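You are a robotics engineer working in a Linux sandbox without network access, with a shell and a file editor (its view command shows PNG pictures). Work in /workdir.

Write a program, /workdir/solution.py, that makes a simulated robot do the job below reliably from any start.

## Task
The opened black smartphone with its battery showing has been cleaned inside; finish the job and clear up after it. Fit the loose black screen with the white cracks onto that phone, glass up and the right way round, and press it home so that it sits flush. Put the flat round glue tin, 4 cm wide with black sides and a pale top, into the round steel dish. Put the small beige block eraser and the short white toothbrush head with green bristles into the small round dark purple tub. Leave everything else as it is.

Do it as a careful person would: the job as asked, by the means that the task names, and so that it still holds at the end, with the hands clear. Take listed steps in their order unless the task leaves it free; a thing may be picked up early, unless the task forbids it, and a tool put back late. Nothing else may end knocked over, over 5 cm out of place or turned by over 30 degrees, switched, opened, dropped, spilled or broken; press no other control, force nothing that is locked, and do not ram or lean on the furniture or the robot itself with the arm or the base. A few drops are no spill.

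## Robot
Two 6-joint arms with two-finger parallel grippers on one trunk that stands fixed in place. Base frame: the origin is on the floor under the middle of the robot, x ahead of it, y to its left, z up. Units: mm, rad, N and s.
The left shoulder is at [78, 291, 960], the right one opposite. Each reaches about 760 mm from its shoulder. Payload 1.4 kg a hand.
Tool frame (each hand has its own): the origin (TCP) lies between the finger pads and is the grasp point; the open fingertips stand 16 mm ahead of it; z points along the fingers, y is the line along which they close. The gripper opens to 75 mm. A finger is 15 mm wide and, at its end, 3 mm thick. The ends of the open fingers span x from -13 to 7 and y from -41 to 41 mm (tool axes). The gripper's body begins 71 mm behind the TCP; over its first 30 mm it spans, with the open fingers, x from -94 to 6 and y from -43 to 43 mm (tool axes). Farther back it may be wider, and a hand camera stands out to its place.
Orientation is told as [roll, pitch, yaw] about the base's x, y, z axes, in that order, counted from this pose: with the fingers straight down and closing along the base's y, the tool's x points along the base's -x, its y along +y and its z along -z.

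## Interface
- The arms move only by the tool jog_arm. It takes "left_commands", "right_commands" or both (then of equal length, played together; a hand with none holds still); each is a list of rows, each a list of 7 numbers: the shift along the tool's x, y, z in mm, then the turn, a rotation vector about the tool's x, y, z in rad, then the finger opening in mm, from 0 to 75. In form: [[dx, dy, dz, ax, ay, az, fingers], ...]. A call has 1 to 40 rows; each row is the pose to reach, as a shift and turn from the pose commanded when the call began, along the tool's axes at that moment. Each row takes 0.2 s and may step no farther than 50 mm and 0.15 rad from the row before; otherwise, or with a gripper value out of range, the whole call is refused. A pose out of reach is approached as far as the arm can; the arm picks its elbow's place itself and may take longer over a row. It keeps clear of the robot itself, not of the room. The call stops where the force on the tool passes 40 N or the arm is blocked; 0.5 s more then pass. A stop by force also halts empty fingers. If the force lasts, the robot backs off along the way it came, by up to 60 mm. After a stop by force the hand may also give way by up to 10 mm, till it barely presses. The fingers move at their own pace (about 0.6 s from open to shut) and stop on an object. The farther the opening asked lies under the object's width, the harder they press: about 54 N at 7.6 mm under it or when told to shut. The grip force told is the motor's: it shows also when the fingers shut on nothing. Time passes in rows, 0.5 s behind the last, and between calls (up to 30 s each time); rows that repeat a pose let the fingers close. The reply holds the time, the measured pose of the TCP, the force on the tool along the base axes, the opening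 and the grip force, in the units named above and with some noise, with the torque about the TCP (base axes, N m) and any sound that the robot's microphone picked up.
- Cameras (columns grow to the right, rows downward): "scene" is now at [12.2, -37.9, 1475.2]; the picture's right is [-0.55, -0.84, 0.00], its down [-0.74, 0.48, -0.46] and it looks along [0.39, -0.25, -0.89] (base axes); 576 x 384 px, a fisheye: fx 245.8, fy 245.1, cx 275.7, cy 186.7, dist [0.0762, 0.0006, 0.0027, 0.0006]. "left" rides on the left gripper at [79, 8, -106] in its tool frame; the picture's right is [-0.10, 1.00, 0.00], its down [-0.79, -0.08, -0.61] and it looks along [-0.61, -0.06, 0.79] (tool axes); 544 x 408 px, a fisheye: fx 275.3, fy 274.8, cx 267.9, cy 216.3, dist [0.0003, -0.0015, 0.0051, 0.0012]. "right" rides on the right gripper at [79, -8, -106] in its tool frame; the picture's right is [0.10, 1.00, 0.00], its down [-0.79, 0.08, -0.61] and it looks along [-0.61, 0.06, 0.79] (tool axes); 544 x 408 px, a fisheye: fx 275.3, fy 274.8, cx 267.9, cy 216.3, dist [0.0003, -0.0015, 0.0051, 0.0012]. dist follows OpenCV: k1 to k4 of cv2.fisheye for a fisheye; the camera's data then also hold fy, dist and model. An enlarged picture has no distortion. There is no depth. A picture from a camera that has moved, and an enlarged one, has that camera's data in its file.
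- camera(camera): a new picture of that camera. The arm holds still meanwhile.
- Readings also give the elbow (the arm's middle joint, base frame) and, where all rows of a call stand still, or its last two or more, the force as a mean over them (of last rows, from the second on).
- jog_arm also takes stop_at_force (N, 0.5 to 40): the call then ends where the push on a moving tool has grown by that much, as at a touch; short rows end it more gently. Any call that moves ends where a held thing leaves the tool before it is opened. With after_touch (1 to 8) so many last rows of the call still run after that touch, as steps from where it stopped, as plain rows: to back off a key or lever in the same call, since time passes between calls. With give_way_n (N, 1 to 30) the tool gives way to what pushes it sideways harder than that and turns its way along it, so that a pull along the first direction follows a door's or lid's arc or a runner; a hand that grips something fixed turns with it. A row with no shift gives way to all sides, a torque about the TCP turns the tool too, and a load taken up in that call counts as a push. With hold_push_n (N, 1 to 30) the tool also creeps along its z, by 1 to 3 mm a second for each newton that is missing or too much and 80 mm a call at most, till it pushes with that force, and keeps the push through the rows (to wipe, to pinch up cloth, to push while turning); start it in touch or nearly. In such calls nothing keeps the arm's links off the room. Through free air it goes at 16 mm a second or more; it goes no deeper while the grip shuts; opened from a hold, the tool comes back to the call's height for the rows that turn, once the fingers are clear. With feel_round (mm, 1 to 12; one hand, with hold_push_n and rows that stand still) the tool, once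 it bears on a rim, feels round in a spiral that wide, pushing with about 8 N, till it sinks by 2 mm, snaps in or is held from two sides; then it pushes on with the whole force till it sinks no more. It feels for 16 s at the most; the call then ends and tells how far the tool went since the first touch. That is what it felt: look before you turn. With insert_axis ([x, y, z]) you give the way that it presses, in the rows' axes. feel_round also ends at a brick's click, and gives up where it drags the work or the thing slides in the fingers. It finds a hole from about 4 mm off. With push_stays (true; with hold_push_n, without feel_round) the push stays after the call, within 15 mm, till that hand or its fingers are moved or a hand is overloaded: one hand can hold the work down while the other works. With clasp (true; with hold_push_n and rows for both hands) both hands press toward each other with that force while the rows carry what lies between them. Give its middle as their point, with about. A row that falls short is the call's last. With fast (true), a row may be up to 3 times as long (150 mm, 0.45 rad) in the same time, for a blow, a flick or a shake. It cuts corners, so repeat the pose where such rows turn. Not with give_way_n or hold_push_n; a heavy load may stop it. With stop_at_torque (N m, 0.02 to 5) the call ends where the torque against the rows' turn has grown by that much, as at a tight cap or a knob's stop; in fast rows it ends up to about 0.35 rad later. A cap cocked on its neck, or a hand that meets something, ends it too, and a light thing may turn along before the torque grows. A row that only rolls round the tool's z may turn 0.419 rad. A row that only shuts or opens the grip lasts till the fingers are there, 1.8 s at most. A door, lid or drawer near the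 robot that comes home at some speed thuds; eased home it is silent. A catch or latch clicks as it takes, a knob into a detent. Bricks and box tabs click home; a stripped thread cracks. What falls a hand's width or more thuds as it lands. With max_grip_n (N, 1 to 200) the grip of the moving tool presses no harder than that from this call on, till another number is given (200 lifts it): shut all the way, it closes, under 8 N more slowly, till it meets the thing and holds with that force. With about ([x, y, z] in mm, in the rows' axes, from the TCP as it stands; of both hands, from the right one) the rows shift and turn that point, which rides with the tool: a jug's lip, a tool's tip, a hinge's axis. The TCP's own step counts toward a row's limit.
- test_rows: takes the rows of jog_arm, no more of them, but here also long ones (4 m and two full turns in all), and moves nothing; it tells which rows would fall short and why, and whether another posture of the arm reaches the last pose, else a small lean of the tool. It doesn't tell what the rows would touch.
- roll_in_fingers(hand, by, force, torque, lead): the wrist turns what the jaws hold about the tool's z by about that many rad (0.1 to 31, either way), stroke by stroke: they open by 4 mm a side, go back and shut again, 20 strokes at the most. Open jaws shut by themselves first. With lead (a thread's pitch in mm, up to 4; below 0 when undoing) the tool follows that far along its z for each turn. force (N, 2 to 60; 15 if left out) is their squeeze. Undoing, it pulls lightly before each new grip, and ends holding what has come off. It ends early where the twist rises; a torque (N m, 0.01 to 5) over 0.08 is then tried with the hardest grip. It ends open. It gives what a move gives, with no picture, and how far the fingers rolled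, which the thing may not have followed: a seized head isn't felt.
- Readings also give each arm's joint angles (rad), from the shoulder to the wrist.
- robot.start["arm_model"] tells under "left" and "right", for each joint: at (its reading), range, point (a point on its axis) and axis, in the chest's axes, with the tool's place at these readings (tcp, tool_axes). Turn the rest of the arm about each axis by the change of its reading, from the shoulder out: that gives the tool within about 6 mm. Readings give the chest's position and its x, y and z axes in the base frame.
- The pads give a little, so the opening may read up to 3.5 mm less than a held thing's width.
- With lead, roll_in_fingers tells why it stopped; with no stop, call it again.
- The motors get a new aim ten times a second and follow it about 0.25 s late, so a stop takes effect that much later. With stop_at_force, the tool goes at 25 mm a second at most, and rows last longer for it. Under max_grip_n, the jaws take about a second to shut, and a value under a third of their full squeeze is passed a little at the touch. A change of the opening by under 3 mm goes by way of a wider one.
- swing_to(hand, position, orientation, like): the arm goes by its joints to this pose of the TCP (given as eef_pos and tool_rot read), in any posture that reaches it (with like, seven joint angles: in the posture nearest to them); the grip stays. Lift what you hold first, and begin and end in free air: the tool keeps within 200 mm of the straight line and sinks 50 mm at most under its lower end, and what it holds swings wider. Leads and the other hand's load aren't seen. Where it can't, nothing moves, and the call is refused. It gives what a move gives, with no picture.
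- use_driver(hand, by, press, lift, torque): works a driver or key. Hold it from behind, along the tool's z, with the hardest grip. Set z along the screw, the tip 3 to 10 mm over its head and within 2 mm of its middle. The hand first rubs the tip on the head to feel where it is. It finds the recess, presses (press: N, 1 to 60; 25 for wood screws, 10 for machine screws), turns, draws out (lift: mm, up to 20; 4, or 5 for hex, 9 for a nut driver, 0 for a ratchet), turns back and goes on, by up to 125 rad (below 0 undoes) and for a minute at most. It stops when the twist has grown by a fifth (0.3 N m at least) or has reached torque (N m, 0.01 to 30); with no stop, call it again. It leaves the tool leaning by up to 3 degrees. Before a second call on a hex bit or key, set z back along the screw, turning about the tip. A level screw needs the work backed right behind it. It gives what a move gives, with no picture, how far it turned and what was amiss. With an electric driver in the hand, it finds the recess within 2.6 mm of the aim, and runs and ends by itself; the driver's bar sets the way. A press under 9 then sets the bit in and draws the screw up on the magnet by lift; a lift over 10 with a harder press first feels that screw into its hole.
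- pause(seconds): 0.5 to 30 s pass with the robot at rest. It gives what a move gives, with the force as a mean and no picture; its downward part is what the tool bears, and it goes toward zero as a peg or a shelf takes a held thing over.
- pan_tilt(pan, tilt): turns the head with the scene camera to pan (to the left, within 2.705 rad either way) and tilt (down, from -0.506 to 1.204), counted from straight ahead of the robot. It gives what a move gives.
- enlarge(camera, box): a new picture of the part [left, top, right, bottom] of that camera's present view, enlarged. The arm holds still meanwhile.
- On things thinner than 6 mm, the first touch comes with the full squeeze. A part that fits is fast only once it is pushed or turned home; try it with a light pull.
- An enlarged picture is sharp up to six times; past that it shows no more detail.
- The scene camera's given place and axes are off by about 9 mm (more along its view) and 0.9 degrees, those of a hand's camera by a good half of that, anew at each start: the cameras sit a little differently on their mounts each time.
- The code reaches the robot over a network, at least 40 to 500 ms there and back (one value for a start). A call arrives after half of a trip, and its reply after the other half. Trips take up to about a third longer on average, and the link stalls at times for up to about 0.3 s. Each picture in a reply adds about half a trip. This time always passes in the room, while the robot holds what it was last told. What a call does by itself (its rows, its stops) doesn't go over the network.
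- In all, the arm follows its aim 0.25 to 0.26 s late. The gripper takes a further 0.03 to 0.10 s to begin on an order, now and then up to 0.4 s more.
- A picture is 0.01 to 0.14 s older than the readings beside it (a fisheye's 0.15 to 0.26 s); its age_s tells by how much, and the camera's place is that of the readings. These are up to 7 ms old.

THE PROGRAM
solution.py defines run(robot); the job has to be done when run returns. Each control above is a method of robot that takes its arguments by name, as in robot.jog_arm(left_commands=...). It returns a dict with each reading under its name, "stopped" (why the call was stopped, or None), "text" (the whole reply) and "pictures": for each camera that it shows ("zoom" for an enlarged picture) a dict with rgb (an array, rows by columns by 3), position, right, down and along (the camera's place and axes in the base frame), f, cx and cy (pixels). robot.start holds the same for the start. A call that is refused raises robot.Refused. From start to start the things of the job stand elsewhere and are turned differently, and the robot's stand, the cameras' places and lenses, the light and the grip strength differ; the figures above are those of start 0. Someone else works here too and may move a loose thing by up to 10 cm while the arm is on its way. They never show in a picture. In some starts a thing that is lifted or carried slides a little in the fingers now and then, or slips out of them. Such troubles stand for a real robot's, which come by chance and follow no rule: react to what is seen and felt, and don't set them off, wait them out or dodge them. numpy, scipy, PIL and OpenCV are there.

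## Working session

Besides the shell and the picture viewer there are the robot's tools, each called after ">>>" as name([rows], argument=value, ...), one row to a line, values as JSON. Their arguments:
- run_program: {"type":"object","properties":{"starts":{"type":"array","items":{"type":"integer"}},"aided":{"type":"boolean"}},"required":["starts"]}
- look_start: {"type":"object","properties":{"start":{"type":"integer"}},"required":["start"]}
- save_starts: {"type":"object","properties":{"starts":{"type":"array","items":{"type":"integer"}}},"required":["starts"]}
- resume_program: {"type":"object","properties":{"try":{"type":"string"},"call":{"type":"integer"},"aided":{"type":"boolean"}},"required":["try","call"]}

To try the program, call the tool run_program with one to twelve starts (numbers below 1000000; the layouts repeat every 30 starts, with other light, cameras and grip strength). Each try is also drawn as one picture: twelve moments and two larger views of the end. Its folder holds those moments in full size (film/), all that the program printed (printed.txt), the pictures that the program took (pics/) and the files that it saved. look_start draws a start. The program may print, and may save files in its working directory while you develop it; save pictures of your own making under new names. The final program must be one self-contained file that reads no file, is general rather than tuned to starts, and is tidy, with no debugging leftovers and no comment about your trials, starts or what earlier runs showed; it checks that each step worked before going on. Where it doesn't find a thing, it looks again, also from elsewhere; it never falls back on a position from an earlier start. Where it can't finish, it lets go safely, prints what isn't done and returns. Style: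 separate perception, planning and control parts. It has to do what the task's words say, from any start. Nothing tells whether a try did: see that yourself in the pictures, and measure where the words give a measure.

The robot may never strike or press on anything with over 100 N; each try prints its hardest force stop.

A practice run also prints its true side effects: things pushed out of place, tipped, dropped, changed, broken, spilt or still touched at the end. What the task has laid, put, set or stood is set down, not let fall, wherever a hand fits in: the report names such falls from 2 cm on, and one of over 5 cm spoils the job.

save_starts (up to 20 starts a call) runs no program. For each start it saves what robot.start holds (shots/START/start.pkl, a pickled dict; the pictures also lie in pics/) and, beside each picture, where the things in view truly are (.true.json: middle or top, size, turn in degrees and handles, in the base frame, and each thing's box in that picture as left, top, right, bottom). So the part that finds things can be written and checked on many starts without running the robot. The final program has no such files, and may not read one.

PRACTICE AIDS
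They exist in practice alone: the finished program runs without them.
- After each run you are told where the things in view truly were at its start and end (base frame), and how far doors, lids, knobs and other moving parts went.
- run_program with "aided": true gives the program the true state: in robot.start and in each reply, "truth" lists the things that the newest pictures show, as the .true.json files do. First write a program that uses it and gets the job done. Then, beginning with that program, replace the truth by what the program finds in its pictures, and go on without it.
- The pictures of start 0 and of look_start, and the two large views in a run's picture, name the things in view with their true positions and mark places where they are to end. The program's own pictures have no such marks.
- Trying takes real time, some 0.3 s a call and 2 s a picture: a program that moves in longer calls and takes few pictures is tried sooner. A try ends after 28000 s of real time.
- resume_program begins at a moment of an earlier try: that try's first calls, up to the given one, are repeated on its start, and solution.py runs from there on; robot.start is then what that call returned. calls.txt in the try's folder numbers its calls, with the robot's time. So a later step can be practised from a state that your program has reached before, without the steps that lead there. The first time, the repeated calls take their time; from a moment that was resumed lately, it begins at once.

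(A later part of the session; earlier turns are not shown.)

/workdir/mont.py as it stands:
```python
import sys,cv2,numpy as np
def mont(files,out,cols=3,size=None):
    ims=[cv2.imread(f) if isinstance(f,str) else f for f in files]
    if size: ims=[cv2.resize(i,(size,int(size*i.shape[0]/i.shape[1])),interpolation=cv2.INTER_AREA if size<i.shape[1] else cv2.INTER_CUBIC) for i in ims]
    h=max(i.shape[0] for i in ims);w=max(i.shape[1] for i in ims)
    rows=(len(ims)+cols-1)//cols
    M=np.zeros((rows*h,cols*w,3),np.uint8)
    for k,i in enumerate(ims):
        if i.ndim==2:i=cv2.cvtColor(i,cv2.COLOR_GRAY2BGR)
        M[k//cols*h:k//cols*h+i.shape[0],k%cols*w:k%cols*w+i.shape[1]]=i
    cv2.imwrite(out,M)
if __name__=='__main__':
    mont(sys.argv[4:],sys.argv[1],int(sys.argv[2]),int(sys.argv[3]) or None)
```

```bash
cd /workdir && cat parts/p5_arm.py parts/p6_plan.py
```

```text
# ======================================================================
# Planning: the arm's reach
# ======================================================================

class Arm:
    """Kinematics of one arm, from the model that the robot gives at the start."""

    def __init__(self, start, side):
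        model = start["arm_model"][side]
        self.used = [i for i, (low, high) in enumerate(model["range"]) if high > low]
        chest = pose(Rotation.from_matrix(np.array(start["chest axes"]).T).as_matrix(), start["chest position"])
        self.at = np.array(model["at"])[self.used]
        self.limits = np.array(model["range"])[self.used]
        self.points = apply(chest, np.array(model["point"])[self.used])
        axes = np.array(model["axis"])[self.used] @ chest[:3, :3].T
        self.axes = axes / np.linalg.norm(axes, axis=1, keepdims=True)
        self.tool = chest @ pose(Rotation.from_matrix(np.array(model["tool_axes"]).T).as_matrix(), model["tcp"])

    def _chain(self, joints):
        rotation, shift, axes, points = np.eye(3), np.zeros(3), [], []
        for axis, point, angle in zip(self.axes, self.points, joints - self.at):
            axes.append(rotation @ axis)
            points.append(rotation @ point + shift)
            rotation = rotation @ turn(axis * angle)
            shift = points[-1] - rotation @ point
        return pose(rotation, shift) @ self.tool, np.array(axes), np.array(points)

    def forward(self, joints):
        return self._chain(joints)[0]

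    def jacobian(self, joints, lever):
        """The tool's pose, and how it shifts and turns (times lever) with each joint."""
        frame, axes, points = self._chain(joints)
        return frame, np.vstack([np.cross(axes, frame[:3, 3] - points).T, lever * axes.T])

    def solve(self, goal, seed=None):
        """Joint angles for a tool pose, and how far they fall short of it in mm."""
        if seed is None:
            away = goal[:3, 3] - self.points[0]
            seed = [np.arctan2(away[1], away[0]) * self.axes[0, 2], 0.7, 1.3, 1.0, np.pi / 2, 0.0]
        joints, short = np.array(seed, float), np.inf
        for _ in range(40):
            frame, jacobian = self.jacobian(joints, 200)
            miss = np.r_[goal[:3, 3] - frame[:3, 3], 200 * turn_vector(goal[:3, :3] @ frame[:3, :3].T)]
            short, before = np.linalg.norm(miss), short
            if short < 0.005 or abs(before - short) < 1e-3 * short:
                break
            change = np.linalg.solve(jacobian.T @ jacobian + 16 * np.eye(6), jacobian.T @ miss)
            joints = np.clip(joints + change * min(1, 0.4 / np.abs(change).max()), *self.limits.T)
        return joints, short

    def ease(self, goal):
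        """How far the joints stay from their ends at a pose, in rad; below 0 if it is out of reach."""
        joints, short = self.solve(goal)
        if short > 0.5:
            return -1.0
        room = np.minimum(joints - self.limits[:, 0], self.limits[:, 1] - joints)
        return float(np.min(room / [1, 1, 2.5, 1, 1, 1]))


# ======================================================================
# Planning: grips, releases and ways that keep clear of things
# ======================================================================

TOE, CAMERA = np.array([6.0, 0.0, 16.0]), np.array([79.0, 0.0, -106.0])
LOOK_HEIGHT = 26.0


def grid(xs, ys, zs):
    return np.stack(np.meshgrid(xs, ys, zs), axis=-1).reshape(-1, 3)


def gripper_points(opening):
    """Points on the fingers, the gripper's body and its camera, in the tool's axes."""
    depths = np.array([16, 13, 10, 6, 2, -3, -8, -13, -19, -26, -35, -45])
    back = np.interp(-depths, [-z for _, z in FINGER_BACK], [x for x, _ in FINGER_BACK])
    thick = np.interp(-depths, [-z for _, z in FINGER_SIDE], [y for y, _ in FINGER_SIDE])
    parts = [grid([-94, -45, 6], [-43, 0, 43], [-71]), grid([66, 92], [-22, 0, 22], [-93, -119]), grid([25, 45], [-15, 15], [-95])]
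    for side in (1, -1):
        for x, y in ((FINGER_FRONT, 0), (FINGER_FRONT, thick), (back, 1.5), ((back + FINGER_FRONT) / 2, 0.75 * thick)):
            parts.append(np.stack(np.broadcast_arrays(x, side * (opening / 2 + y), depths), axis=1))
    return np.vstack(parts)


class Obstacles:
    """What stands on the bench, as upright solids: a distance in the plan and a height for each."""

    def __init__(self, survey, without):
        self.solids = {}
        for name, frame in survey.things.items():
            if name != without:
                self.put(name, frame)
        self.tones = survey.tones
        clutter = self.tones.bench < 0.5
        if without in survey.things:
            clutter &= self._shape(without, survey.things[without])(self.tones.points) > 4
        clutter = cv2.morphologyEx(clutter.astype(np.uint8), cv2.MORPH_OPEN, np.ones((3, 3)))
        self.free = cv2.distanceTransform(1 - clutter, cv2.DIST_L2, 3) * self.tones.grain

    def put(self, name, frame):
        top = {"phone": 2, "screen": 1, "brush": 10, "eraser": 6, "dish": 4}.get(name, 1)
        self.solids[name] = self._shape(name, frame), frame[2, 3] + top

    @staticmethod
    def _shape(name, frame):
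        def apart(points):
            x, y, _ = np.moveaxis(apply(inverse(frame), points), -1, 0)
            if name in ("phone", "screen"):
                return box_distance(x, y, *PHONE_SIZE)
            if name == "brush":
                return np.minimum(box_distance(x, y, BRUSH_LENGTH, BRUSH_NECK), box_distance(x - 18, y, 30, 14))
            middle, half = {"tin": (0, TIN_WIDTH / 2), "eraser": (0, 15), "tub": (TUB_RADIUS - 1.5, 1.5),
                            "dish": (DISH_RADIUS - 5, 6)}[name]
            return np.abs(np.hypot(x, y) - middle) - half
        return apart

    @staticmethod
    def _gap(apart, above):
        return np.hypot(np.maximum(apart, 0), np.maximum(above, 0)) + np.minimum(np.maximum(apart, above), 0)

    def clearance(self, points):
        """The least distance of points from the known things; the last axis but one lists the points."""
        gaps = [self._gap(shape(points), points[..., 2] - top).min(axis=-1) for shape, top in self.solids.values()]
        return np.min(gaps, axis=0) if gaps else np.full(points.shape[:-2], 50.0)

    def clutter_clearance(self, points):
        """The least distance of points from the small things that lie about, taken to be low."""
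        u, v = self.tones.cells(points).T
        apart = map_coordinates(self.free, [v, u], order=1, mode="nearest")
        return float(self._gap(apart, points[:, 2] - MAT - 6).min())

    def lift(self, points, margin):
        """How far points have to be raised to pass over everything."""
        needs = [np.max((top + margin - points[:, 2])[shape(points) < 1.5 * margin], initial=0)
                 for shape, top in self.solids.values()]
        return max([MAT + 8 + margin - points[:, 2].min(), 0] + needs)

    def way(self, start, goal, points, margin=9.0):
        """Poses that carry points, given in the tool's axes, low over the bench from start to goal."""
        count = int(distance(start, goal) / 12) + 2
        frames = [between(start, goal, part) for part in np.linspace(0, 1, count)]
        needs = np.array([self.lift(apply(frame, points), margin) for frame in frames])
        apart = np.abs(np.subtract.outer(np.arange(count), np.arange(count)))
        return [raised(frame, lift) for frame, lift in zip(frames, np.max(needs - 8 * apart, axis=1))]


@dataclass
class Item:
    """A small thing to put away. Its places count from the pose that its finder gives."""

    name: str
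    holder: str
    body: np.ndarray      # points on its surface
    width: float          # across the grip
    opening: float        # of the fingers on their way down
    depth: float          # of the fingertips below its pose
    holds: tuple          # where along its x it may be gripped
    dip: float            # how far its far end is lowered to go into the holder


def drum(width, height):
    return np.vstack([Outline.ellipse(width, width, 16).points - [0, 0, z] for z in (0, height)])


BRUSH_BODY = np.vstack([grid(np.linspace(-31, 3, 8), [-3.5, 3.5], [-3.5, 3.5]), grid([7, 19, 31], [-6, 6], [-3.5, 9])])
ITEMS = [Item("tin", "dish", drum(TIN_WIDTH, TIN_HEIGHT), TIN_WIDTH, 55, 8.5, (0,), 0.0),
         Item("eraser", "tub", drum(ERASER_WIDTH + 3, ERASER_HEIGHT), ERASER_WIDTH, 36, 6.0, (0,), 0.0),
         Item("brush", "tub", BRUSH_BODY, BRUSH_NECK, 18, 3.5, (-2, -7), 0.62)]
HOLDER_DEPTHS = {"dish": DISH_RIM - DISH_FLOOR, "tub": TUB_RIM - TUB_FLOOR}
SPARE_OPENING = 9.0


@dataclass
class Transfer:
    """How one arm takes an item and sets it into its holder; the poses count from those things' places."""

    side: str
    hold: float
    grip_yaw: float
    grip_tilt: float
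    release: np.ndarray
    merit: float


def grip_pose(item, frame, hold, yaw, tilt):
    """The tool's pose for a grip; yaw counts from the item's own."""
    rotation = pointing(yaw_of(frame) + yaw, tilt)
    return pose(rotation, apply(frame, [hold, 0, -item.depth]) - rotation @ TOE)


def outward(arm, frame):
    """The heading from an arm's shoulder to a pose."""
    away = frame[:3, 3] - arm.points[0]
    return float(np.arctan2(away[1], away[0]))


def reach_merit(arm, goal):
    ease = min(arm.ease(goal), arm.ease(raised(goal, 60)))
    return min(ease, 0.25) / 0.25 if ease > 0.07 else -np.inf


def best_grip(arm, item, frame, tilt, obstacles):
    """(merit, hold, yaw) of the best grip at a tilt."""
    ahead = outward(arm, frame) - yaw_of(frame)
    yaws = (0, np.pi) if item.dip else ahead + np.linspace(-1.2, 1.2, 13)
    fingers, options = gripper_points(item.opening), []
    for hold, yaw in itertools.product(item.holds, yaws):
        goal = grip_pose(item, frame, hold, yaw, tilt)
        points = apply(goal, fingers)
        clear = obstacles.clearance(points)
        sight_lines = np.linspace(apply(raised(goal, LOOK_HEIGHT), CAMERA), apply(frame, item.body[::3]), 14)[:-2]
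        merit = (min(clear, 12) / 6 + min(obstacles.clutter_clearance(points), 5) / 5 - 0.6 * abs(wrap(yaw - ahead))
                 + min(obstacles.clearance(sight_lines.reshape(-1, 3)), 10) / 4)
        options.append((merit if clear > 1 else -np.inf, hold, yaw))
    reachable = [(merit + reach_merit(arm, grip_pose(item, frame, hold, yaw, tilt)), hold, yaw)
                 for merit, hold, yaw in sorted(options, reverse=True)[:6] if merit > -np.inf]
    return max(reachable, default=(-np.inf, 0, 0))


def best_release(arm, item, held, tilt, holder, obstacles):
    """(merit, tool pose) of the best way to set down what was gripped at a tilt; held is in the tool's axes."""
    points = np.vstack([gripper_points(item.width + SPARE_OPENING), held])
    span = 22 if item.holder == "dish" else 12
    best = (-np.inf, None)
    for turned, change in itertools.product((0, -0.4, 0.4), (0, 0.12) if item.dip else (0, 0.15, -0.15, 0.3, -0.3)):
        yaw = outward(arm, holder) + turned
        rotation = pointing(yaw, tilt - item.dip + change)
        floor = holder[2, 3] - HOLDER_DEPTHS[item.holder] - (held @ rotation.T)[:, 2].min()
        offsets = grid(np.linspace(-span, span, 13), [0], [1.0, 4.0, 8.0, 12.0])
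        middle = rotation @ (held.max(axis=0) + held.min(axis=0)) / 2
        places = np.r_[(holder[:3, 3] - middle)[:2], floor] + offsets @ turn([0, 0, yaw]).T
        clear = obstacles.clearance(places[:, None] + points @ rotation.T)
        wanted = -15 if item.holder == "dish" else 0
        merits = np.minimum(clear, 6) / 2 - offsets[:, 2] / 10 - np.abs(offsets[:, 0] - wanted) / 40
        choice = np.argmax(merits)
        merit = merits[choice] - 2 * abs(change) - abs(turned)
        if clear[choice] > 0.5 and merit + 1 > best[0]:
            goal = pose(rotation, places[choice])
            best = max(best, (merit + reach_merit(arm, goal), goal), key=lambda option: option[0])
    return best


def plan_transfer(arms, item, survey, obstacles, failed):
    """The best way to put an item away with either arm, or None; ways like those that failed count less."""
    frame, holder = survey.things[item.name], survey.things[item.holder]
    plans = []
    for (side, arm), tilt in itertools.product(arms.items(), (0.2, 0.35, 0.5, 0.6, 0.7, 0.78)):
        merit, hold, yaw = best_grip(arm, item, frame, tilt, obstacles)
        if merit > -np.inf and tilt >= item.dip - 0.15:
            held = apply(inverse(grip_pose(item, frame, hold, yaw, tilt)) @ frame, item.body)
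            more, release = best_release(arm, item, held, tilt, holder, obstacles)
            if more > -np.inf:
                merit += more - tilt - sum(plan.side == side and abs(plan.grip_tilt - tilt) < 0.05 for plan in failed)
                plans.append(Transfer(side, hold, yaw, tilt, inverse(holder) @ release, merit))
    return max(plans, key=lambda plan: plan.merit, default=None)


def over(frame, height, along=0.0, across=0.0, tilt=0.0):
    """The tool's pose with its fingertips at a height over a phone or screen, closing across it."""
    rotation = pointing(0, tilt)
    return frame @ pose(rotation, np.array([along, across, height]) - rotation @ [6 * np.sign(tilt), 0, 16])


def plan_fitting(arms, screen, phone):
    """(side, end, tilt) for taking the screen to the phone; end turns their poses to the gripper's heading."""
    plans = []
    for tilt in (0.0, 0.2, 0.4):
        for (side, arm), yaw in itertools.product(arms.items(), (0, np.pi)):
            end = level(0, 0, 0, yaw)
            merit = min(reach_merit(arm, over(frame @ end, 0, tilt=tilt)) for frame in (screen, phone))
            if merit > -np.inf:
                plans.append((merit + 0.1 * min(arm.ease(over(phone @ end, 0, tilt=tilt)), 1) - 3 * tilt, (side, end, tilt)))
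    return max(plans, key=lambda plan: plan[0], default=(0, None))[1]
```

```bash
cd /workdir && cat parts/p7_hand.py parts/x_debug.py dev.py
```

```text
# ======================================================================
# Control: one hand
# ======================================================================

OPEN = 75.0


class Halted(Exception):
    """A move ended early, because something was in the way or a held thing was lost."""


class Hand:
    """Moves one hand in the map's frame, making up for its joints' friction and its readings' errors."""

    SLACK = np.array([3.0, 12.0, 2.0, 1.0, 3.0, 5.0]) / 1000
    PARKED = np.array([0.0, -0.35, 1.40, 1.35, np.pi / 2, 0.0])

    def __init__(self, robot, side):
        self.robot, self.side = robot, side
        self.arm = Arm(robot.start, side)
        self.reply = robot.start
        self.opening = OPEN
        self.snaps = 0
        self.command, self.aim_known = self.joints(), True
        self.sag = np.zeros(6)
        self.shift, self.twist = np.zeros(3), np.eye(3)
        self.mount = inverse(self.reading()) @ View(robot.start["pictures"][side]).pose

    def reading(self):
        rotation = Rotation.from_euler("xyz", self.reply[self.side + "_tool_rot"]).as_matrix() @ DOWN
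        return pose(rotation, self.reply[self.side + "_eef_pos"])

    def joints(self):
        return self.arm.solve(self.reading(), np.array(self.reply[self.side + "_joint angles"])[self.arm.used])[0]

    def width(self):
        return self.reply[self.side + "_width"]

    def pose(self):
        reading = self.reading()
        return pose(self.twist @ reading[:3, :3], reading[:3, 3] + self.shift)

    def as_read(self, goal):
        return pose(self.twist.T @ goal[:3, :3], goal[:3, 3] - self.shift)

    def is_at(self, true_pose):
        """Takes note of where the tool has been seen to be."""
        reading = self.reading()
        self.shift = true_pose[:3, 3] - reading[:3, 3]
        self.twist = true_pose[:3, :3] @ reading[:3, :3].T

    def _play(self, commands, **options):
        """Sends joint commands as rows, one for each."""
        for first in range(0, len(commands), 40):
            part = commands[first:first + 40]
            origin = inverse(self.arm.forward(self.command))
            frames = [origin @ self.arm.forward(joints) for joints in part]
            rows = [[*map(float, f[:3, 3]), *map(float, turn_vector(f[:3, :3])), float(self.opening)] for f in frames]
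            self.reply = self.robot.jog_arm(**{self.side + "_commands": rows}, **options)
            self.command = part[-1]
            self.snaps += "heard: snap" in self.reply["text"]
            TRACE(self)  #dbg
            if self.reply["stopped"]:
                self.command, self.aim_known = self.joints() + self.sag, False
                raise Halted(str(self.reply["stopped"]))

    def _follow(self, path, learn=0.3, rest=3):
        """Runs along joint angles, leading each joint by its slack in the way that it turns, and lets them come to rest."""
        start = self.joints()
        way, commands = np.zeros(6), []
        for before, joints in zip([start] + path, path):
            way = np.clip(way + (joints - before) / 0.003, -1, 1)
            commands.append(np.clip(joints + self.sag + way * self.SLACK, *self.arm.limits.T))
        self._play(self._in_rows(commands) + commands[-1:] * rest)
        self.sag += learn * np.clip(path[-1] - self.joints(), -0.01, 0.01)

    def _in_rows(self, commands):
        """Fills in commands so that no row steps too far."""
        rows = []
        for before, after in zip([self.command] + commands, commands):
            gap = inverse(self.arm.forward(before)) @ self.arm.forward(after)
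            count = int(max(np.linalg.norm(gap[:3, 3]) / 42, np.linalg.norm(turn_vector(gap[:3, :3])) / 0.125)) + 1
            rows += [before + (after - before) * (i + 1) / count for i in range(count)]
        return rows

    @staticmethod
    def _eased(count):
        return (1 - np.cos(np.pi * np.arange(1, count + 1) / count)) / 2

    def move(self, *goals, pace=25.0, learn=0.3, tolerance=15.0):
        """Goes straight from pose to pose, at about pace mm a row."""
        frames = [self.reading()] + [self.as_read(goal) for goal in goals]
        marks = np.cumsum([0] + [distance(a, b) + 1e-6 for a, b in zip(frames, frames[1:])])
        path, joints = [], self.joints()
        for mark in marks[-1] * self._eased(int(marks[-1] / pace) + 2):
            leg = min(np.searchsorted(marks, mark), len(goals)) - 1
            part = (mark - marks[leg]) / (marks[leg + 1] - marks[leg])
            joints, short = self.arm.solve(between(frames[leg], frames[leg + 1], part), joints)
            if short > tolerance:
                raise Halted("out of reach")
            path.append(joints)
        self._follow(path, learn)

    def rise(self, height, pace=8.0):
        self.move(raised(self.pose(), height), pace=pace, learn=0, tolerance=np.inf)

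    def miss(self, goal):
        """How far the tool is from a pose, as a shift and turn in the goal's axes."""
        gap = inverse(goal) @ self.pose()
        return np.r_[gap[:3, 3], turn_vector(gap[:3, :3])]

    def nudge(self, goal, learn=0.2, rows=1):
        """One small step towards a pose; the shoulder, which moves in jerks, is left still where that will do."""
        joints, goal = self.joints(), self.as_read(goal)
        frame, jacobian = self.arm.jacobian(joints, 60)
        miss = np.r_[goal[:3, 3] - frame[:3, 3], 60 * turn_vector(goal[:3, :3] @ frame[:3, :3].T)]
        change = np.linalg.solve(jacobian.T @ jacobian + np.eye(6), jacobian.T @ miss)
        if abs(change[1]) < 0.008:
            jacobian[:, 1] = 0
            change = np.linalg.solve(jacobian.T @ jacobian + 100 * np.eye(6), jacobian.T @ miss)
        self._follow([joints + change * (i + 1) / rows for i in range(rows)], learn, rest=2)

    def settle(self, goal, within=1.0, pace=25.0, tries=8):
        """Goes to a pose and corrects till the readings agree with it, within so many mm along each axis."""
        if np.linalg.norm(self.miss(goal) * [1, 1, 1, 150, 150, 150]) > 7:
            self.move(goal, pace=pace)
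        for _ in range(tries):
            miss = np.abs(self.miss(goal))
            if np.all(miss[:3] < within) and np.all(miss[3:] < np.mean(within) / 60):
                return
            self.nudge(goal)

    def swing(self, *postures):
        """Goes by the joints through postures, in free air."""
        path, start = [], self.joints()
        for posture in postures:
            count = int(np.abs(posture - start).max() / 0.06) + 2
            path += [start + (posture - start) * part for part in self._eased(count)]
            start = posture
        self._follow(path)

    def fingers(self, opening, force=None, rows=3):
        self.opening = opening
        self._play([self.command] * rows, **({} if force is None else {"max_grip_n": force}))

    def park(self):
        """Draws the hand up and back to its shoulder, then turns the arm straight ahead."""
        self.swing(np.r_[self.joints()[0], self.PARKED[1:]], self.PARKED)
        self.shift, self.twist = np.zeros(3), np.eye(3)
        if not self.aim_known:
            goal = self.arm.forward(self.PARKED)
            self.reply = self.robot.swing_to(hand=self.side, position=goal[:3, 3].tolist(),
                                             orientation=Rotation.from_matrix(goal[:3, :3] @ DOWN).as_euler("xyz").tolist())
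            self.command, self.aim_known, self.sag = self.PARKED, True, np.zeros(6)

    def withdraw(self):
        """Rises straight out of the work and parks."""
        height = MAT + 90 - self.pose()[2, 3]
        if height > 0:
            self.rise(height, pace=14)
        self.park()

    def reach_out(self, goal):
        """Leaves the parked posture for a pose above the bench."""
        joints = self.arm.solve(self.as_read(goal))[0]
        self.swing(np.r_[joints[0], self.PARKED[1:]], joints)

    def picture(self, held=()):
        """A picture without the gripper and the thing whose corners, in the tool's axes, are given."""
        return self._placed(self.robot.camera(camera=self.side)["pictures"][self.side], held)

    def enlarged(self, wide, points, held=()):
        """An enlarged picture of the part of a wide view that shows some points."""
        view = self._placed(enlarge(self.robot, self.side, wide, points, 12), held)
        view.pose = wide.pose.copy()
        return view

    def _placed(self, picture, held):
        view = View(picture)
        view.pose = self.pose() @ self.mount
        blank_gripper(view, self.mount, self.width())
        if len(held):
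            blank(view, apply(inverse(self.mount), held), 1)
        return view

    def calibrate(self):
        """Finds where the camera sits on the hand from the outline of its fingers."""
        sightings = []
        for opening in (36.0, OPEN):
            self.fingers(opening, rows=4)
            view = View(self.robot.enlarge(camera=self.side, box=[150, 130, 390, 370])["pictures"]["zoom"])
            view.pose = self.mount
            sightings.append((view, finger_outline(opening)))
        spread = np.array([5, 5, 5, 0.007, 0.007, 0.007])
        tool, share = fit_outline(sightings, np.eye(4), spread, (14, 8, 4, 2, 1), brightness)
        self.mount = inverse(tool) @ self.mount
        KEEP('fing', self.side, sightings, share)  #dbg
        return share


def enlarge(robot, camera, wide, points, margin):
    pixels = wide.project(points)
    height, width = wide.usable.shape
    half = min(np.ptp(pixels, axis=0).max() / 2 + margin, height / 2)
    u, v = np.clip((pixels.min(axis=0) + pixels.max(axis=0)) / 2, half, [width - half, height - half])
    box = [int(u - half), int(v - half), int(u + half), int(v + half)]
    return robot.enlarge(camera=camera, box=box)["pictures"]["zoom"]


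import pickle
np.set_printoptions(precision=2,suppress=True,linewidth=200)
LOG=[];JOINTS=[]
def _plain(a):
    if isinstance(a,View): return {'_view':{k:(v.copy() if hasattr(v,'copy') else v) for k,v in a.__dict__.items()}}
    if isinstance(a,(list,tuple)): return [_plain(x) for x in a]
    if isinstance(a,dict): return {k:_plain(x) for k,x in a.items()}
    if isinstance(a,np.ndarray): return a.copy()
    if isinstance(a,(str,int,float,bool,type(None),np.generic)): return a
    return None
def KEEP(*a):
    LOG.append(_plain(a))
def TRACE(h):
    r=h.reply
    JOINTS.append((h.side,h.command.copy(),h.joints(),h.sag.copy(),r[h.side+'_ft_force'],np.array(r[h.side+'_joint angles'])[h.arm.used],h.reading(),h.arm.forward(h.command),r[h.side+'_wrist_torque']))
    extra=[l for l in r['text'].split('\n') if not l.startswith(('clock','left_','right_','chest','head pan')) and 'joints allow' not in l]
    if extra or r['stopped']: SAY('!!',r['clock'],r['stopped'],extra)
def DUMP():
    pickle.dump((LOG,JOINTS),open('log.pkl','wb'))
def six(T): return np.r_[T[:3,3],np.degrees(turn_vector(T[:3,:3]))]
def truth(r,*names):
    return [(t['name'][-6:],t.get('centre'),t.get('yaw'),t.get('tilt'),t.get('foot_top_z')) for t in r.get('truth',[]) if t['name'] in names]

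NAMES={'phone':'cracked phone','screen':'cracked screen','tin':'UV glue tin','eraser':'rubber eraser','brush':'toothbrush head','tub':'screw tub','dish':'steel parts dish'}
LINES=[]
def SAY(*a):
    LINES.append(' '.join(str(np.round(x,1)) if isinstance(x,np.ndarray) else str(x) for x in a))
def TR(h,*names):
    r=h.reply
    if 'truth' not in r: return ''
    t1=[]
    if not all(any(x['name']==NAMES[n] for x in r['truth']) for n in names): t1=h.robot.camera(camera='scene').get('truth',[])
    t={x['name']:x for x in list(h.reply.get('truth',[]))+list(t1)}
    return ' '.join('%s=%s'%(n,(t[NAMES[n]].get('centre'),t[NAMES[n]].get('yaw'),t[NAMES[n]].get('tilt'),t[NAMES[n]].get('foot_top_z')) if NAMES[n] in t else None) for n in names).replace('.0','')
def SURVEY(s):
    SAY('SURVEY',*['%s %s'%(n,np.round(np.r_[F[:3,3],np.degrees(yaw_of(F))]).astype(int)) for n,F in s.things.items()])
    SAY('  scores',*[('%s %.2f'%(k[1],k[3]) if k[0]=='find' else 'slab %s %.2f/%.2f'%tuple(k[1:])) for k in LOG[max(i for i,k in enumerate(LOG) if k[0]=='tiles'):] if k[0] in('find','slab')])
_run=run
def run(robot):
    try: _run(robot)
    finally:
        DUMP();open('say.txt','w').write('\n'.join(LINES)+'\n')
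import glob,pickle,sys,time
KEPT=[]
def KEEP(*a): KEPT.append(a)
def SAY(*a): print(*a)
for _f in sorted(glob.glob('/workdir/parts/p[0-9]*.py')): exec(compile(open(_f).read(),_f,'exec'))
from mont import mont
np.set_printoptions(precision=3,suppress=True,linewidth=200)
rpy=lambda r:Rotation.from_euler('xyz',r).as_matrix()@DOWN
tool=lambda r,h:pose(rpy(r[h+'_tool_rot']),r[h+'_eef_pos'])
six=lambda T:np.r_[T[:3,3],np.degrees(turn_vector(T[:3,:3]))]
def draw(view,pts,im=None,col=(0,0,255),k=1):
    if im is None: im=cv2.resize(view.rgb[...,::-1].copy(),None,fx=k,fy=k,interpolation=cv2.INTER_CUBIC)
    for u,v in view.project(pts):
        if abs(u)<5000 and abs(v)<5000: cv2.circle(im,(int(((u+.5)*k-.5)*16),int(((v+.5)*k-.5)*16)),10,col,-1,cv2.LINE_AA,4)
    return im
def calib(log,h):
    vs=[]
    for hh,r,z in log['fing']:
        if hh==h:
            v=View(z);v.pose=vs[0][0].pose if vs else inverse(tool(r,h))@v.pose
            if r[h+'_width']>30: vs.append((v,finger_outline(r[h+'_width'])))
    F,sh=fit_outline(vs,np.eye(4),np.array([5,5,5,.007,.007,.007]),(12,7,3,1.5,.8),brightness)
    return inverse(F)@vs[0][0].pose,sh
def box_outline(frame,eye,L,W,H,c):
    o=Outline.rectangle(L,W,c);e=apply(inverse(frame),eye)
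    o.points[np.sum((e-o.points)*o.outward,1)>0,2]=-H
    return o
def _back(a):
    if isinstance(a,dict) and '_view' in a:
        v=View.__new__(View);v.__dict__.update(a['_view']);return v
    if isinstance(a,list): return [_back(x) for x in a]
    if isinstance(a,dict): return {k:_back(x) for k,x in a.items()}
    return a
def getlog(run):
    L,J=pickle.load(open((glob.glob('/workdir/runs/%s/log.pkl'%run)+glob.glob('/workdir/runs/%s*/log.pkl'%run))[0],'rb'));return _back(L),J
def bgr(v,g=1.0):
    a=np.clip(v.rgb,0,255)[...,::-1]
    return (255*(a/255.)**g).astype(np.uint8)
```

```bash
cd /workdir && cat parts/p8_job.py
```

```text
# ======================================================================
# Control: the job
# ======================================================================

class Head:
    """Takes sharp overview pictures of the bench."""

    SPOTS = [(x, y, MAT) for x in (400, 620) for y in (-200, 0, 200)]

    def __init__(self, robot):
        self.robot = robot
        self.wide, self.correction = None, np.eye(4)

    def aim(self, pan):
        self.robot.pan_tilt(pan=pan, tilt=1.0)
        self.wide = View(self.robot.camera(camera="scene")["pictures"]["scene"])
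        self.correction = np.eye(4)

    def survey(self):
        views = [View(enlarge(self.robot, "scene", self.wide, [spot], 50)) for spot in self.SPOTS]
        for view in views:
            view.pose = self.correction @ view.pose
        KEEP('tiles', views)  #dbg
        survey = Survey(views)
        self.correction = survey.correction @ self.correction
        SURVEY(survey)  #dbg
        return survey


def sight(hand, survey, name, held=()):
    """Looks at a thing with a hand's camera, learns where the hand truly is, and tells the thing's pose."""
    view = hand.picture(held)
    agreeing = survey.map.locate(view)
    if agreeing >= 12:
        hand.is_at(view.pose @ inverse(hand.mount))
    else:
        view.pose = hand.pose() @ hand.mount
    mapped = survey.things[name]
    span, noise = SIGHTING[name]
    seen = find(name, [view], mapped[:3, 3], span)
    KEEP('sight', name, view, hand.pose(), mapped, seen, held, hand.mount)  #dbg
    if seen is None:
        raise Halted(f"the {name} is not where it was")
    frame, mismatch = triangulate(mapped, survey.eye, seen, view.pose[:3, 3], noise)
    SAY('sight', name, 'n', agreeing, 'd', frame[:3, 3] - mapped[:3, 3], 'mis', round(mismatch, 1), 'shift', hand.shift)  #dbg
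    if mismatch > 8:
        raise Halted(f"the {name} has moved")
    return frame


SIGHTING = {"tin": (45, (0.4, 0.4)), "eraser": (40, (0.5, 0.5)), "brush": (55, (2.5, 0.5)),
            "tub": (65, (1.2, 1.2)), "dish": (105, (1.5, 1.5))}


class Stowing:
    """One try at putting a small thing into its holder."""

    def __init__(self, hand, item, plan, survey, obstacles):
        self.hand, self.item, self.plan, self.survey, self.obstacles = hand, item, plan, survey, obstacles
        self.held, self.taken_at = None, None

    def run(self):
        self.take()
        try:
            self.put()
        except Halted:
            if self.holding():
                self.put_back()
            raise

    def holding(self):
        return -4.5 < self.hand.width() - self.item.width < 8

    def grip(self, frame, height=0.0):
        return raised(grip_pose(self.item, frame, self.plan.hold, self.plan.grip_yaw, self.plan.grip_tilt), height)

    def take(self):
        hand, item = self.hand, self.item
        hand.opening = item.opening
        hand.reach_out(self.grip(self.survey.things[item.name], 70))
        frame = sight(hand, self.survey, item.name)
        hand.move(self.grip(frame, LOOK_HEIGHT), pace=12)
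        frame = sight(hand, self.survey, item.name)
        hand.settle(self.grip(frame, item.depth + 5), 1.5, pace=8)
        hand.move(self.grip(frame), pace=5, learn=0)
        hand.settle(self.grip(frame), 1.2, tries=4)
        KEEP('grasp', item.name, hand.picture(), hand.pose(), frame)  #dbg
        SAY('at grip', hand.miss(self.grip(frame))[:3], 'toe', apply(hand.pose(), TOE), TR(hand, item.name))  #dbg
        hand.fingers(0, force=20, rows=6)
        SAY('width', hand.width(), TR(hand, item.name))  #dbg
        if not self.holding():
            hand.fingers(item.opening)
            raise Halted(f"the fingers missed the {item.name}")
        self.taken_at = hand.pose()
        self.held = apply(inverse(hand.pose()) @ frame, item.body)
        self.held[:, 1] -= self.held[:, 1].mean()

    def carry(self, goal):
        """Carries the thing low over the bench to a place above a pose."""
        points = np.vstack([gripper_points(self.item.width), self.held])
        self.hand.move(*self.obstacles.way(self.hand.pose(), goal, points), pace=18)
        if not self.holding():
            raise Halted(f"the {self.item.name} has slipped out")

    def put(self):
        hand, item = self.hand, self.item
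        holder = self.survey.things[item.holder]
        height = holder[2, 3] + 8 - apply(holder @ self.plan.release, self.held)[:, 2].min()
        self.carry(raised(holder @ self.plan.release, height))
        SAY('carried', apply(hand.pose(), self.held).mean(0), TR(hand, item.name))  #dbg
        release = sight(hand, self.survey, item.holder, self.held) @ self.plan.release
        SAY('sighted', apply(hand.pose(), self.held).mean(0), TR(hand, item.holder))  #dbg
        hand.settle(raised(release, height - 3), 1.5, pace=8, tries=3)
        hand.move(release, pace=6, learn=0)
        KEEP('release', item.name, hand.picture(), hand.pose(), self.held)  #dbg
        SAY('lowered', hand.miss(release)[:3], apply(hand.pose(), self.held).mean(0), 'low', apply(hand.pose(), self.held)[:, 2].min(), TR(hand, item.name, item.holder))  #dbg
        self.let_go()
        SAY('let go', TR(hand, item.name, item.holder))  #dbg

    def put_back(self):
        self.carry(self.taken_at)
        self.hand.move(raised(self.taken_at, 2), pace=5, learn=0)
        self.let_go()

    def let_go(self):
        self.hand.fingers(self.hand.width() + SPARE_OPENING, rows=4)


class Fitting:
    """One try at laying the screen on the phone and pressing it home."""

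    def __init__(self, hand, end, tilt, survey):
        self.hand, self.tilt, self.survey = hand, tilt, survey
        self.phone, self.screen = survey.things["phone"] @ end, survey.things["screen"] @ end
        self.held = None

    def run(self):
        self.take()
        self.lay()
        self.press()

    def over(self, frame, height, along=0.0, across=0.0):
        return over(frame, height, along, across, self.tilt)

    def holding(self):
        return 66 < self.hand.width() < 70.6

    def see(self, frame, outline, spread, reaches, by_map=False, held=()):
        """Looks at the phone or the screen; tells its pose and the share of its outline that was found."""
        hand = self.hand
        wide = hand.picture(held)
        if by_map and self.survey.map.locate(wide) >= 12:
            hand.is_at(wide.pose @ inverse(hand.mount))
        wide.pose = hand.pose() @ hand.mount
        views = [wide, hand.enlarged(wide, corners(frame, PHONE_SIZE), held)]
        seen, share = fit_outline([(view, outline) for view in views], frame, np.array(spread), reaches, cyanness)
        KEEP('see', views, hand.pose(), frame, seen, share, self.held, hand.mount)  #dbg
        SAY('see', round(share, 2), six(inverse(frame) @ seen), 'at', six(seen))  #dbg
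        return seen, share

    def see_screen(self, by_map=False):
        self.screen, share = self.see(self.screen, SCREEN_OUTLINE, [5, 5, 4, 0.015, 0.012, 0.05], (6, 3, 1.5, 1), by_map)
        if share < 0.45:
            raise Halted("the screen is not where it was")

    def see_phone(self):
        self.phone, share = self.see(self.phone, PHONE_OUTLINE, [5, 5, 5, 0.03, 0.03, 0.05], (8, 4, 1.5, 1), True,
                                     corners(self.held, (160, 73)))
        if share < 0.6:
            raise Halted("the phone is not where it was")

    def see_held(self):
        """Finds how the screen sits in the fingers."""
        if not self.holding():
            raise Halted("the screen has slipped out")
        seen, _ = self.see(self.hand.pose() @ self.held, SCREEN_OUTLINE, [5, 2, 2, 0.03, 0.06, 0.03], (5, 3, 2, 1))
        self.held = inverse(self.hand.pose()) @ seen
        SAY('held', six(pose(DOWN) @ self.held), TR(self.hand, 'phone', 'screen'))  #dbg

    def take(self):
        hand = self.hand
        hand.opening = 64.0
        hand.reach_out(self.over(self.screen, 60, 20))
        self.see_screen(by_map=True)
        for _ in range(3):
            hand.settle(self.over(self.screen, 6.5), 1.0, pace=10)
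            self.see_screen()
            miss = np.abs(hand.miss(self.over(self.screen, 6.5)))
            if miss[1] < 1.2 and miss[3:].max() < 0.012:
                break
        for height in (2.7, 0.7, -0.3):
            hand.nudge(self.over(self.screen, height), 0, 2)
        SAY('on glass', hand.miss(self.over(self.screen, 0))[:3])  #dbg
        hand.fingers(OPEN)
        self.see_screen()
        for height in (-3.3, -5.3, -6.3):
            hand.nudge(self.over(self.screen, height), 0, 2)
        SAY('on mat', hand.miss(self.over(self.screen, 0))[:3], TR(hand, 'phone', 'screen'))  #dbg
        hand.fingers(55, force=20, rows=6)
        SAY('width', hand.width(), TR(hand, 'phone', 'screen'))  #dbg
        if not self.holding():
            hand.fingers(OPEN)
            raise Halted("the fingers missed the screen")
        self.held = inverse(hand.pose()) @ self.screen
        self.held[1:3, 3] = 0, 12
        hand.rise(20, pace=4)

    def lay(self):
        hand = self.hand
        self.see_held()
        self.see_phone()
        above = lambda height: self.phone @ pose(None, (0, 0, height)) @ inverse(self.held)
        for height in (12, 6):
            hand.settle(above(height), 0.7, pace=10)
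            KEEP('above', hand.picture(), hand.pose(), self.held, self.phone)  #dbg
        for height in (3, 1):
            hand.nudge(above(height), 0, 2)
        SAY('down', six(inverse(self.phone) @ hand.pose() @ self.held), TR(hand, 'phone', 'screen'))  #dbg
        hand.fingers(OPEN, rows=4)
        self.held = None
        hand.rise(12, pace=4)
        KEEP('laid', (w := hand.picture()), hand.enlarged(w, corners(self.phone, PHONE_SIZE)), hand.pose(), self.phone)  #dbg
        SAY('laid', TR(hand, 'phone', 'screen'))  #dbg

    def press(self):
        """Presses the middle of the glass; the soft arm turns each mm of aim beyond it into about a newton."""
        hand = self.hand
        hand.fingers(30.0)
        for depth in (7, 14):
            hand.move(self.over(self.phone, -depth), pace=3, learn=0)
            SAY('pressed', hand.snaps, hand.miss(self.over(self.phone, 2))[:3], hand.reply[hand.side + '_ft_force'], TR(hand, 'phone', 'screen'))  #dbg
            if hand.snaps:
                break


class Job:
    def __init__(self, robot):
        self.head = Head(robot)
        self.hands = {side: Hand(robot, side) for side in ("left", "right")}
        self.arms = {side: hand.arm for side, hand in self.hands.items()}
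        self.survey = None

    def prepare(self):
        for hand in self.hands.values():
            drawn_back = hand.pose()
            drawn_back[0, 3] = min(drawn_back[0, 3], 200)
            hand.move(drawn_back)
            hand.park()
            share = hand.calibrate()
            SAY('calib', share, hand.mount[:3, 3])  #dbg
        self.head.aim(0.0)
        self.survey = self.head.survey()

    def attempt(self, hand, action):
        """Runs one try of a step, clears the bench's view and looks at the outcome."""
        try:
            action.run()
        except Halted as reason:
            print("Starting over:", reason)
            SAY('HALTED', reason)  #dbg
        hand.withdraw()
        self.survey = self.head.survey()

    def fit_screen(self):
        for _ in range(3):
            if not {"phone", "screen"} <= set(self.survey.things):
                return False
            side, end, tilt = plan_fitting(self.arms, self.survey.things["screen"], self.survey.things["phone"])
            SAY('PLAN screen', side, tilt)  #dbg
            self.attempt(self.hands[side], Fitting(self.hands[side], end, tilt, self.survey))
            if self.hands[side].snaps:
                return True
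        return False

    def stow(self, item):
        tried = []
        for _ in range(3):
            if self.survey.holds(item.holder, item.name):
                return True
            if not {item.name, item.holder} <= set(self.survey.things):
                return False
            obstacles = Obstacles(self.survey, item.name)
            plan = plan_transfer(self.arms, item, self.survey, obstacles, tried)
            tried.append(plan)
            SAY('PLAN', item.name, plan and (plan.side, round(plan.grip_yaw, 2), plan.grip_tilt))  #dbg
            if plan is None:
                return False
            self.attempt(self.hands[plan.side], Stowing(self.hands[plan.side], item, plan, self.survey, obstacles))
        return self.survey.holds(item.holder, item.name)


def run(robot):
    job = Job(robot)
    job.prepare()
    undone = [] if job.fit_screen() else ["the screen is not pressed home on the phone"]
    undone += [f"the {item.name} is not in the {item.holder}" for item in ITEMS if not job.stow(item)]
    print("Not done: " + "; ".join(undone) if undone else "The job is done.")
```

View /workdir/start0/pics/000_scene.png

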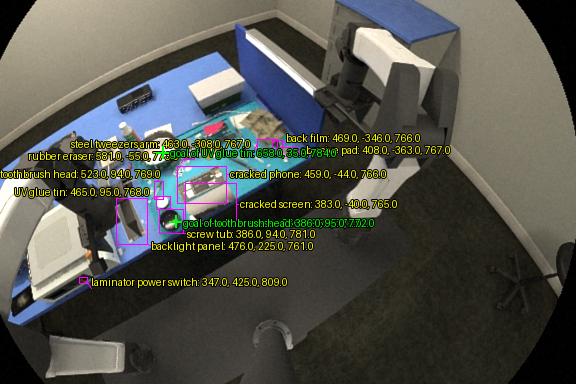

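```bash
cd /workdir && cat runs/022_start1/say.txt | cut -c1-260 | head -120; ls runs/022_start1 runs/022_start1/film
```

```text
calib 0.9008498583569405 [  79.7    7.6 -106.5]
calib 0.9051724137931034 [  76.7   -3.6 -102.4]
SURVEY screen [407 -28 766  88] phone [483 -33 770  86] tin [491 106 774   0] eraser [611 -46 772   0] brush [547 107 766 -44] tub [420 104 797   0] dish [682  45 812   0]
  scores slab screen 0.84/0.97 slab phone 0.70/1.00 tin 0.76 eraser 0.74 brush 0.91 tub 0.59 dish 0.41
PLAN screen right 0.2
see 0.6 [-2.5 -1.8 -1.3  0.6  0.1  0.3] at [408.9 -30.9 764.2   0.4   0.5  88. ]
see 0.71 [ 1.8  0.6 -1.6  0.3  0.3 -0.1] at [408.3 -29.  762.7   0.3   1.   87.9]
on glass [-0.2 -0.4 -1.4]
see 0.71 [ 1.1  1.2 -0.1 -0.1 -0.   0.2] at [407.1 -27.9 762.6   0.3   0.9  88.1]
on mat [1.  0.1 2.8] phone=([461, -44, 766], -94, 0, [763, 770]) screen=([383, -40, 765], -92, 1, [763, 767])
width 69.2 phone=([461, -44, 766], -94, 0, [763, 770]) screen=([384, -40, 765], -92, 1, [763, 767])
!! 65.4 stopped in row 10 (right hand): the held thing left the tool; the commanded pose is now the measured one ['stopped in row 10 (right hand): the held thing left the tool; the commanded pose is now the measured one']
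HALTED stopped in row 10 (right hand): the held thing left the tool; the commanded pose is now the measured one
SURVEY screen [405 -30 766  87] phone [485 -33 770  86] tin [490 106 774   0] eraser [610 -46 772   0] brush [546 107 766 -44] tub [420 104 797   0] dish [682  45 812   0]
  scores slab screen 0.93/0.97 slab phone 0.76/1.00 tin 0.79 eraser 0.74 brush 0.91 tub 0.59 dish 0.42
PLAN screen right 0.2
see 0.59 [-2.5 -1.7 -1.3  0.6  0.1  0.2] at [406.9 -32.4 764.2   0.4   0.5  87.6]
see 0.71 [ 1.  -0.4 -1.2  0.3  0.2 -0.4] at [407.3 -31.5 763.    0.5   0.9  87.2]
on glass [-1.1 -0.  -1. ]
see 0.7 [ 0.3  0.5 -0.4 -0.   0.1  0.1] at [406.8 -31.2 762.6   0.4   1.   87.3]
on mat [ 0.1 -0.3  2.8] phone=([461, -44, 766], -94, 0, [763, 770]) screen=([381, -42, 765], -92, 1, [763, 767])
width 69.2 phone=([461, -44, 766], -94, 0, [763, 770]) screen=([383, -41, 765], -92, 1, [763, 767])
see 0.65 [ 0.2  0.1 -0.3 -0.1  0.3  0. ] at [406.5 -32.6 779.3  -0.    1.7  87.5]
held [ -6.    0.1 -12.4   0.2  12.3   0.1] phone=([461, -44, 766], -94, 0, [763, 770]) screen=([381, -43, 780], -92, 2, [777, 783])
see 1.0 [-1.  -1.  -2.4 -1.  -0.5  0.5] at [486.4 -34.1 767.6  -0.4  -1.2  86.2]
!! 134.6 None ['heard: snap']
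down [-0.9  0.1  1.2  0.   0.2 -0. ] phone=([460, -44, 766], -94, 0, [763, 770]) screen=([460, -44, 771], -94, 0, [770, 772])
laid phone=([460, -44, 766], -94, 0, [763, 770]) screen=([460, -44, 771], -94, 0, [770, 772])
pressed 1 [-0.7 -1.5  3. ] [3.3, 1.7, 2.9] phone=([460, -44, 766], -94, 0, [763, 770]) screen=([460, -44, 771], -94, 0, [770, 772])
SURVEY screen [481 -33 779  86] tin [490 106 774   0] eraser [610 -46 772   0] brush [546 107 766 -44] tub [420 104 797   0] dish [682  45 812   0]
  scores slab screen 0.78/1.00 tin 0.79 eraser 0.74 brush 0.90 tub 0.59 dish 0.42
PLAN tin ('left', np.float64(-0.22), 0.5)
sight tin n 75 d [ 1.5  0.4 -2.2] mis 0.4 shift [23.8  7.3  2.8]
HALTED the tin is not where it was
SURVEY screen [481 -33 779  86] tin [490 106 774   0] eraser [610 -46 772   0] brush [546 107 766 -44] tub [420 104 797   0] dish [682  45 812   0]
  scores slab screen 0.79/1.00 tin 0.79 eraser 0.74 brush 0.90 tub 0.59 dish 0.42
PLAN tin ('left', np.float64(-1.62), 0.7)
sight tin n 71 d [-0.  0.  0.] mis 0.0 shift [24.   9.6  3.7]
HALTED the tin is not where it was
SURVEY screen [481 -33 779  86] tin [490 106 774   0] eraser [610 -46 772   0] brush [546 107 766 -44] tub [420 104 797   0] dish [682  45 812   0]
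  scores slab screen 0.78/1.00 tin 0.79 eraser 0.74 brush 0.90 tub 0.59 dish 0.42
PLAN tin ('left', np.float64(-1.62), 0.6)
sight tin n 73 d [-0.2 -0.1  0.3] mis 0.2 shift [24.7  9.2  3.9]
HALTED the tin is not where it was
SURVEY screen [481 -33 779  86] tin [490 106 774   0] eraser [610 -46 772   0] brush [546 107 766 -44] tub [420 104 797   0] dish [682  45 812   0]
  scores slab screen 0.79/1.00 tin 0.79 eraser 0.74 brush 0.90 tub 0.59 dish 0.42
holds eraser 0.0
PLAN eraser ('right', np.float64(0.43), 0.6)
sight eraser n 114 d [-2.7  0.4  3.6] mis 0.7 shift [24.9  7.2 -3.5]
sight eraser n 93 d [-3.7  0.4  4.5] mis 0.1 shift [25.3  6.5 -3.6]
at grip [-0.7 -1.   0.2] toe [607.8 -46.7 770.7] eraser=([581, -55, 773], -90, 7, [767, 779])
width 26.0 eraser=([583, -57, 772], -89, 5, [767, 778])
carried [422.2 105.7 810.9] eraser=([400, 94, 811], -66, 6, [805, 817])
sight tub n 46 d [ 1.4 -0.4 -0.3] mis 1.1 shift [27.2  5.7 -2.4]
sighted [424.3 104.8 812. ] tub=([396, 93, 780], -3, 2, [763, 797])
lowered [-1.5  1.1 -1.5] [421.8 105.8 784.5] low 778.0072711101406 eraser=([397, 95, 783], -66, 7, [777, 790]) tub=([396, 93, 780], -3, 2, [763, 797])
let go eraser=([397, 96, 773], -65, 2, [768, 778]) tub=([396, 93, 780], -3, 2, [763, 797])
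SURVEY screen [481 -33 779  86] tin [490 106 774   0] eraser [425 107 772   0] brush [546 107 766 -44] tub [420 104 797   0] dish [682  45 812   0]
  scores slab screen 0.79/1.00 tin 0.79 eraser 0.50 brush 0.90 tub 0.62 dish 0.42
holds eraser 0.143
holds brush 0.0
PLAN brush ('left', 0, 0.5)
sight brush n 109 d [ 2.8 -1.4 -1.4] mis 1.0 shift [23.5  7.6  3.4]
sight brush n 58 d [ 3.  -1.4 -1.6] mis 1.0 shift [26.4  7.4  0.6]
at grip [-0.7  0.2  0. ] toe [548.4 106.5 761.7] brush=([523, 94, 769], -43, 0, [763, 776])
width 9.2 brush=([523, 94, 769], -43, 1, [763, 776])
carried [413.4 111.6 826. ] brush=([390, 94, 820], -51, 28, [800, 841])
sight tub n 71 d [ 1.5  1.5 -4. ] mis 1.0 shift [24.2  6.3 -4.2]
sighted [411.  110.2 821.2] tub=([396, 93, 780], -3, 2, [763, 797])
lowered [-2.   0.7 -0.4] [417.5 111.4 794.4] low 773.5024000910207 brush=([395, 94, 793], -51, 28, [773, 814]) tub=([396, 93, 780], -3, 2, [763, 797])
let go brush=([393, 97, 783], -53, 2, [776, 791]) tub=([396, 93, 780], -3, 2, [763, 797])
SURVEY screen [481 -33 779  86] tin [490 106 774   0] brush [425 114 766 -58] tub [420 104 797   0] dish [682  45 812   0]
  scores slab screen 0.79/1.00 tin 0.79 eraser 0.10 brush 0.58 tub 0.63 dish 0.42
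holds brush 0.092
runs/022_start1:
calls.txt
film
film.png
log.pkl
pics
printed.txt
say.txt
solution.py

runs/022_start1/film:
00_0s.png
01_21s.png
02_48s.png
03_65s.png
04_97s.png
05_117s.png
06_132s.png
07_156s.png
08_203s.png
09_248s.png
10_299s.png
11_347s.png
```

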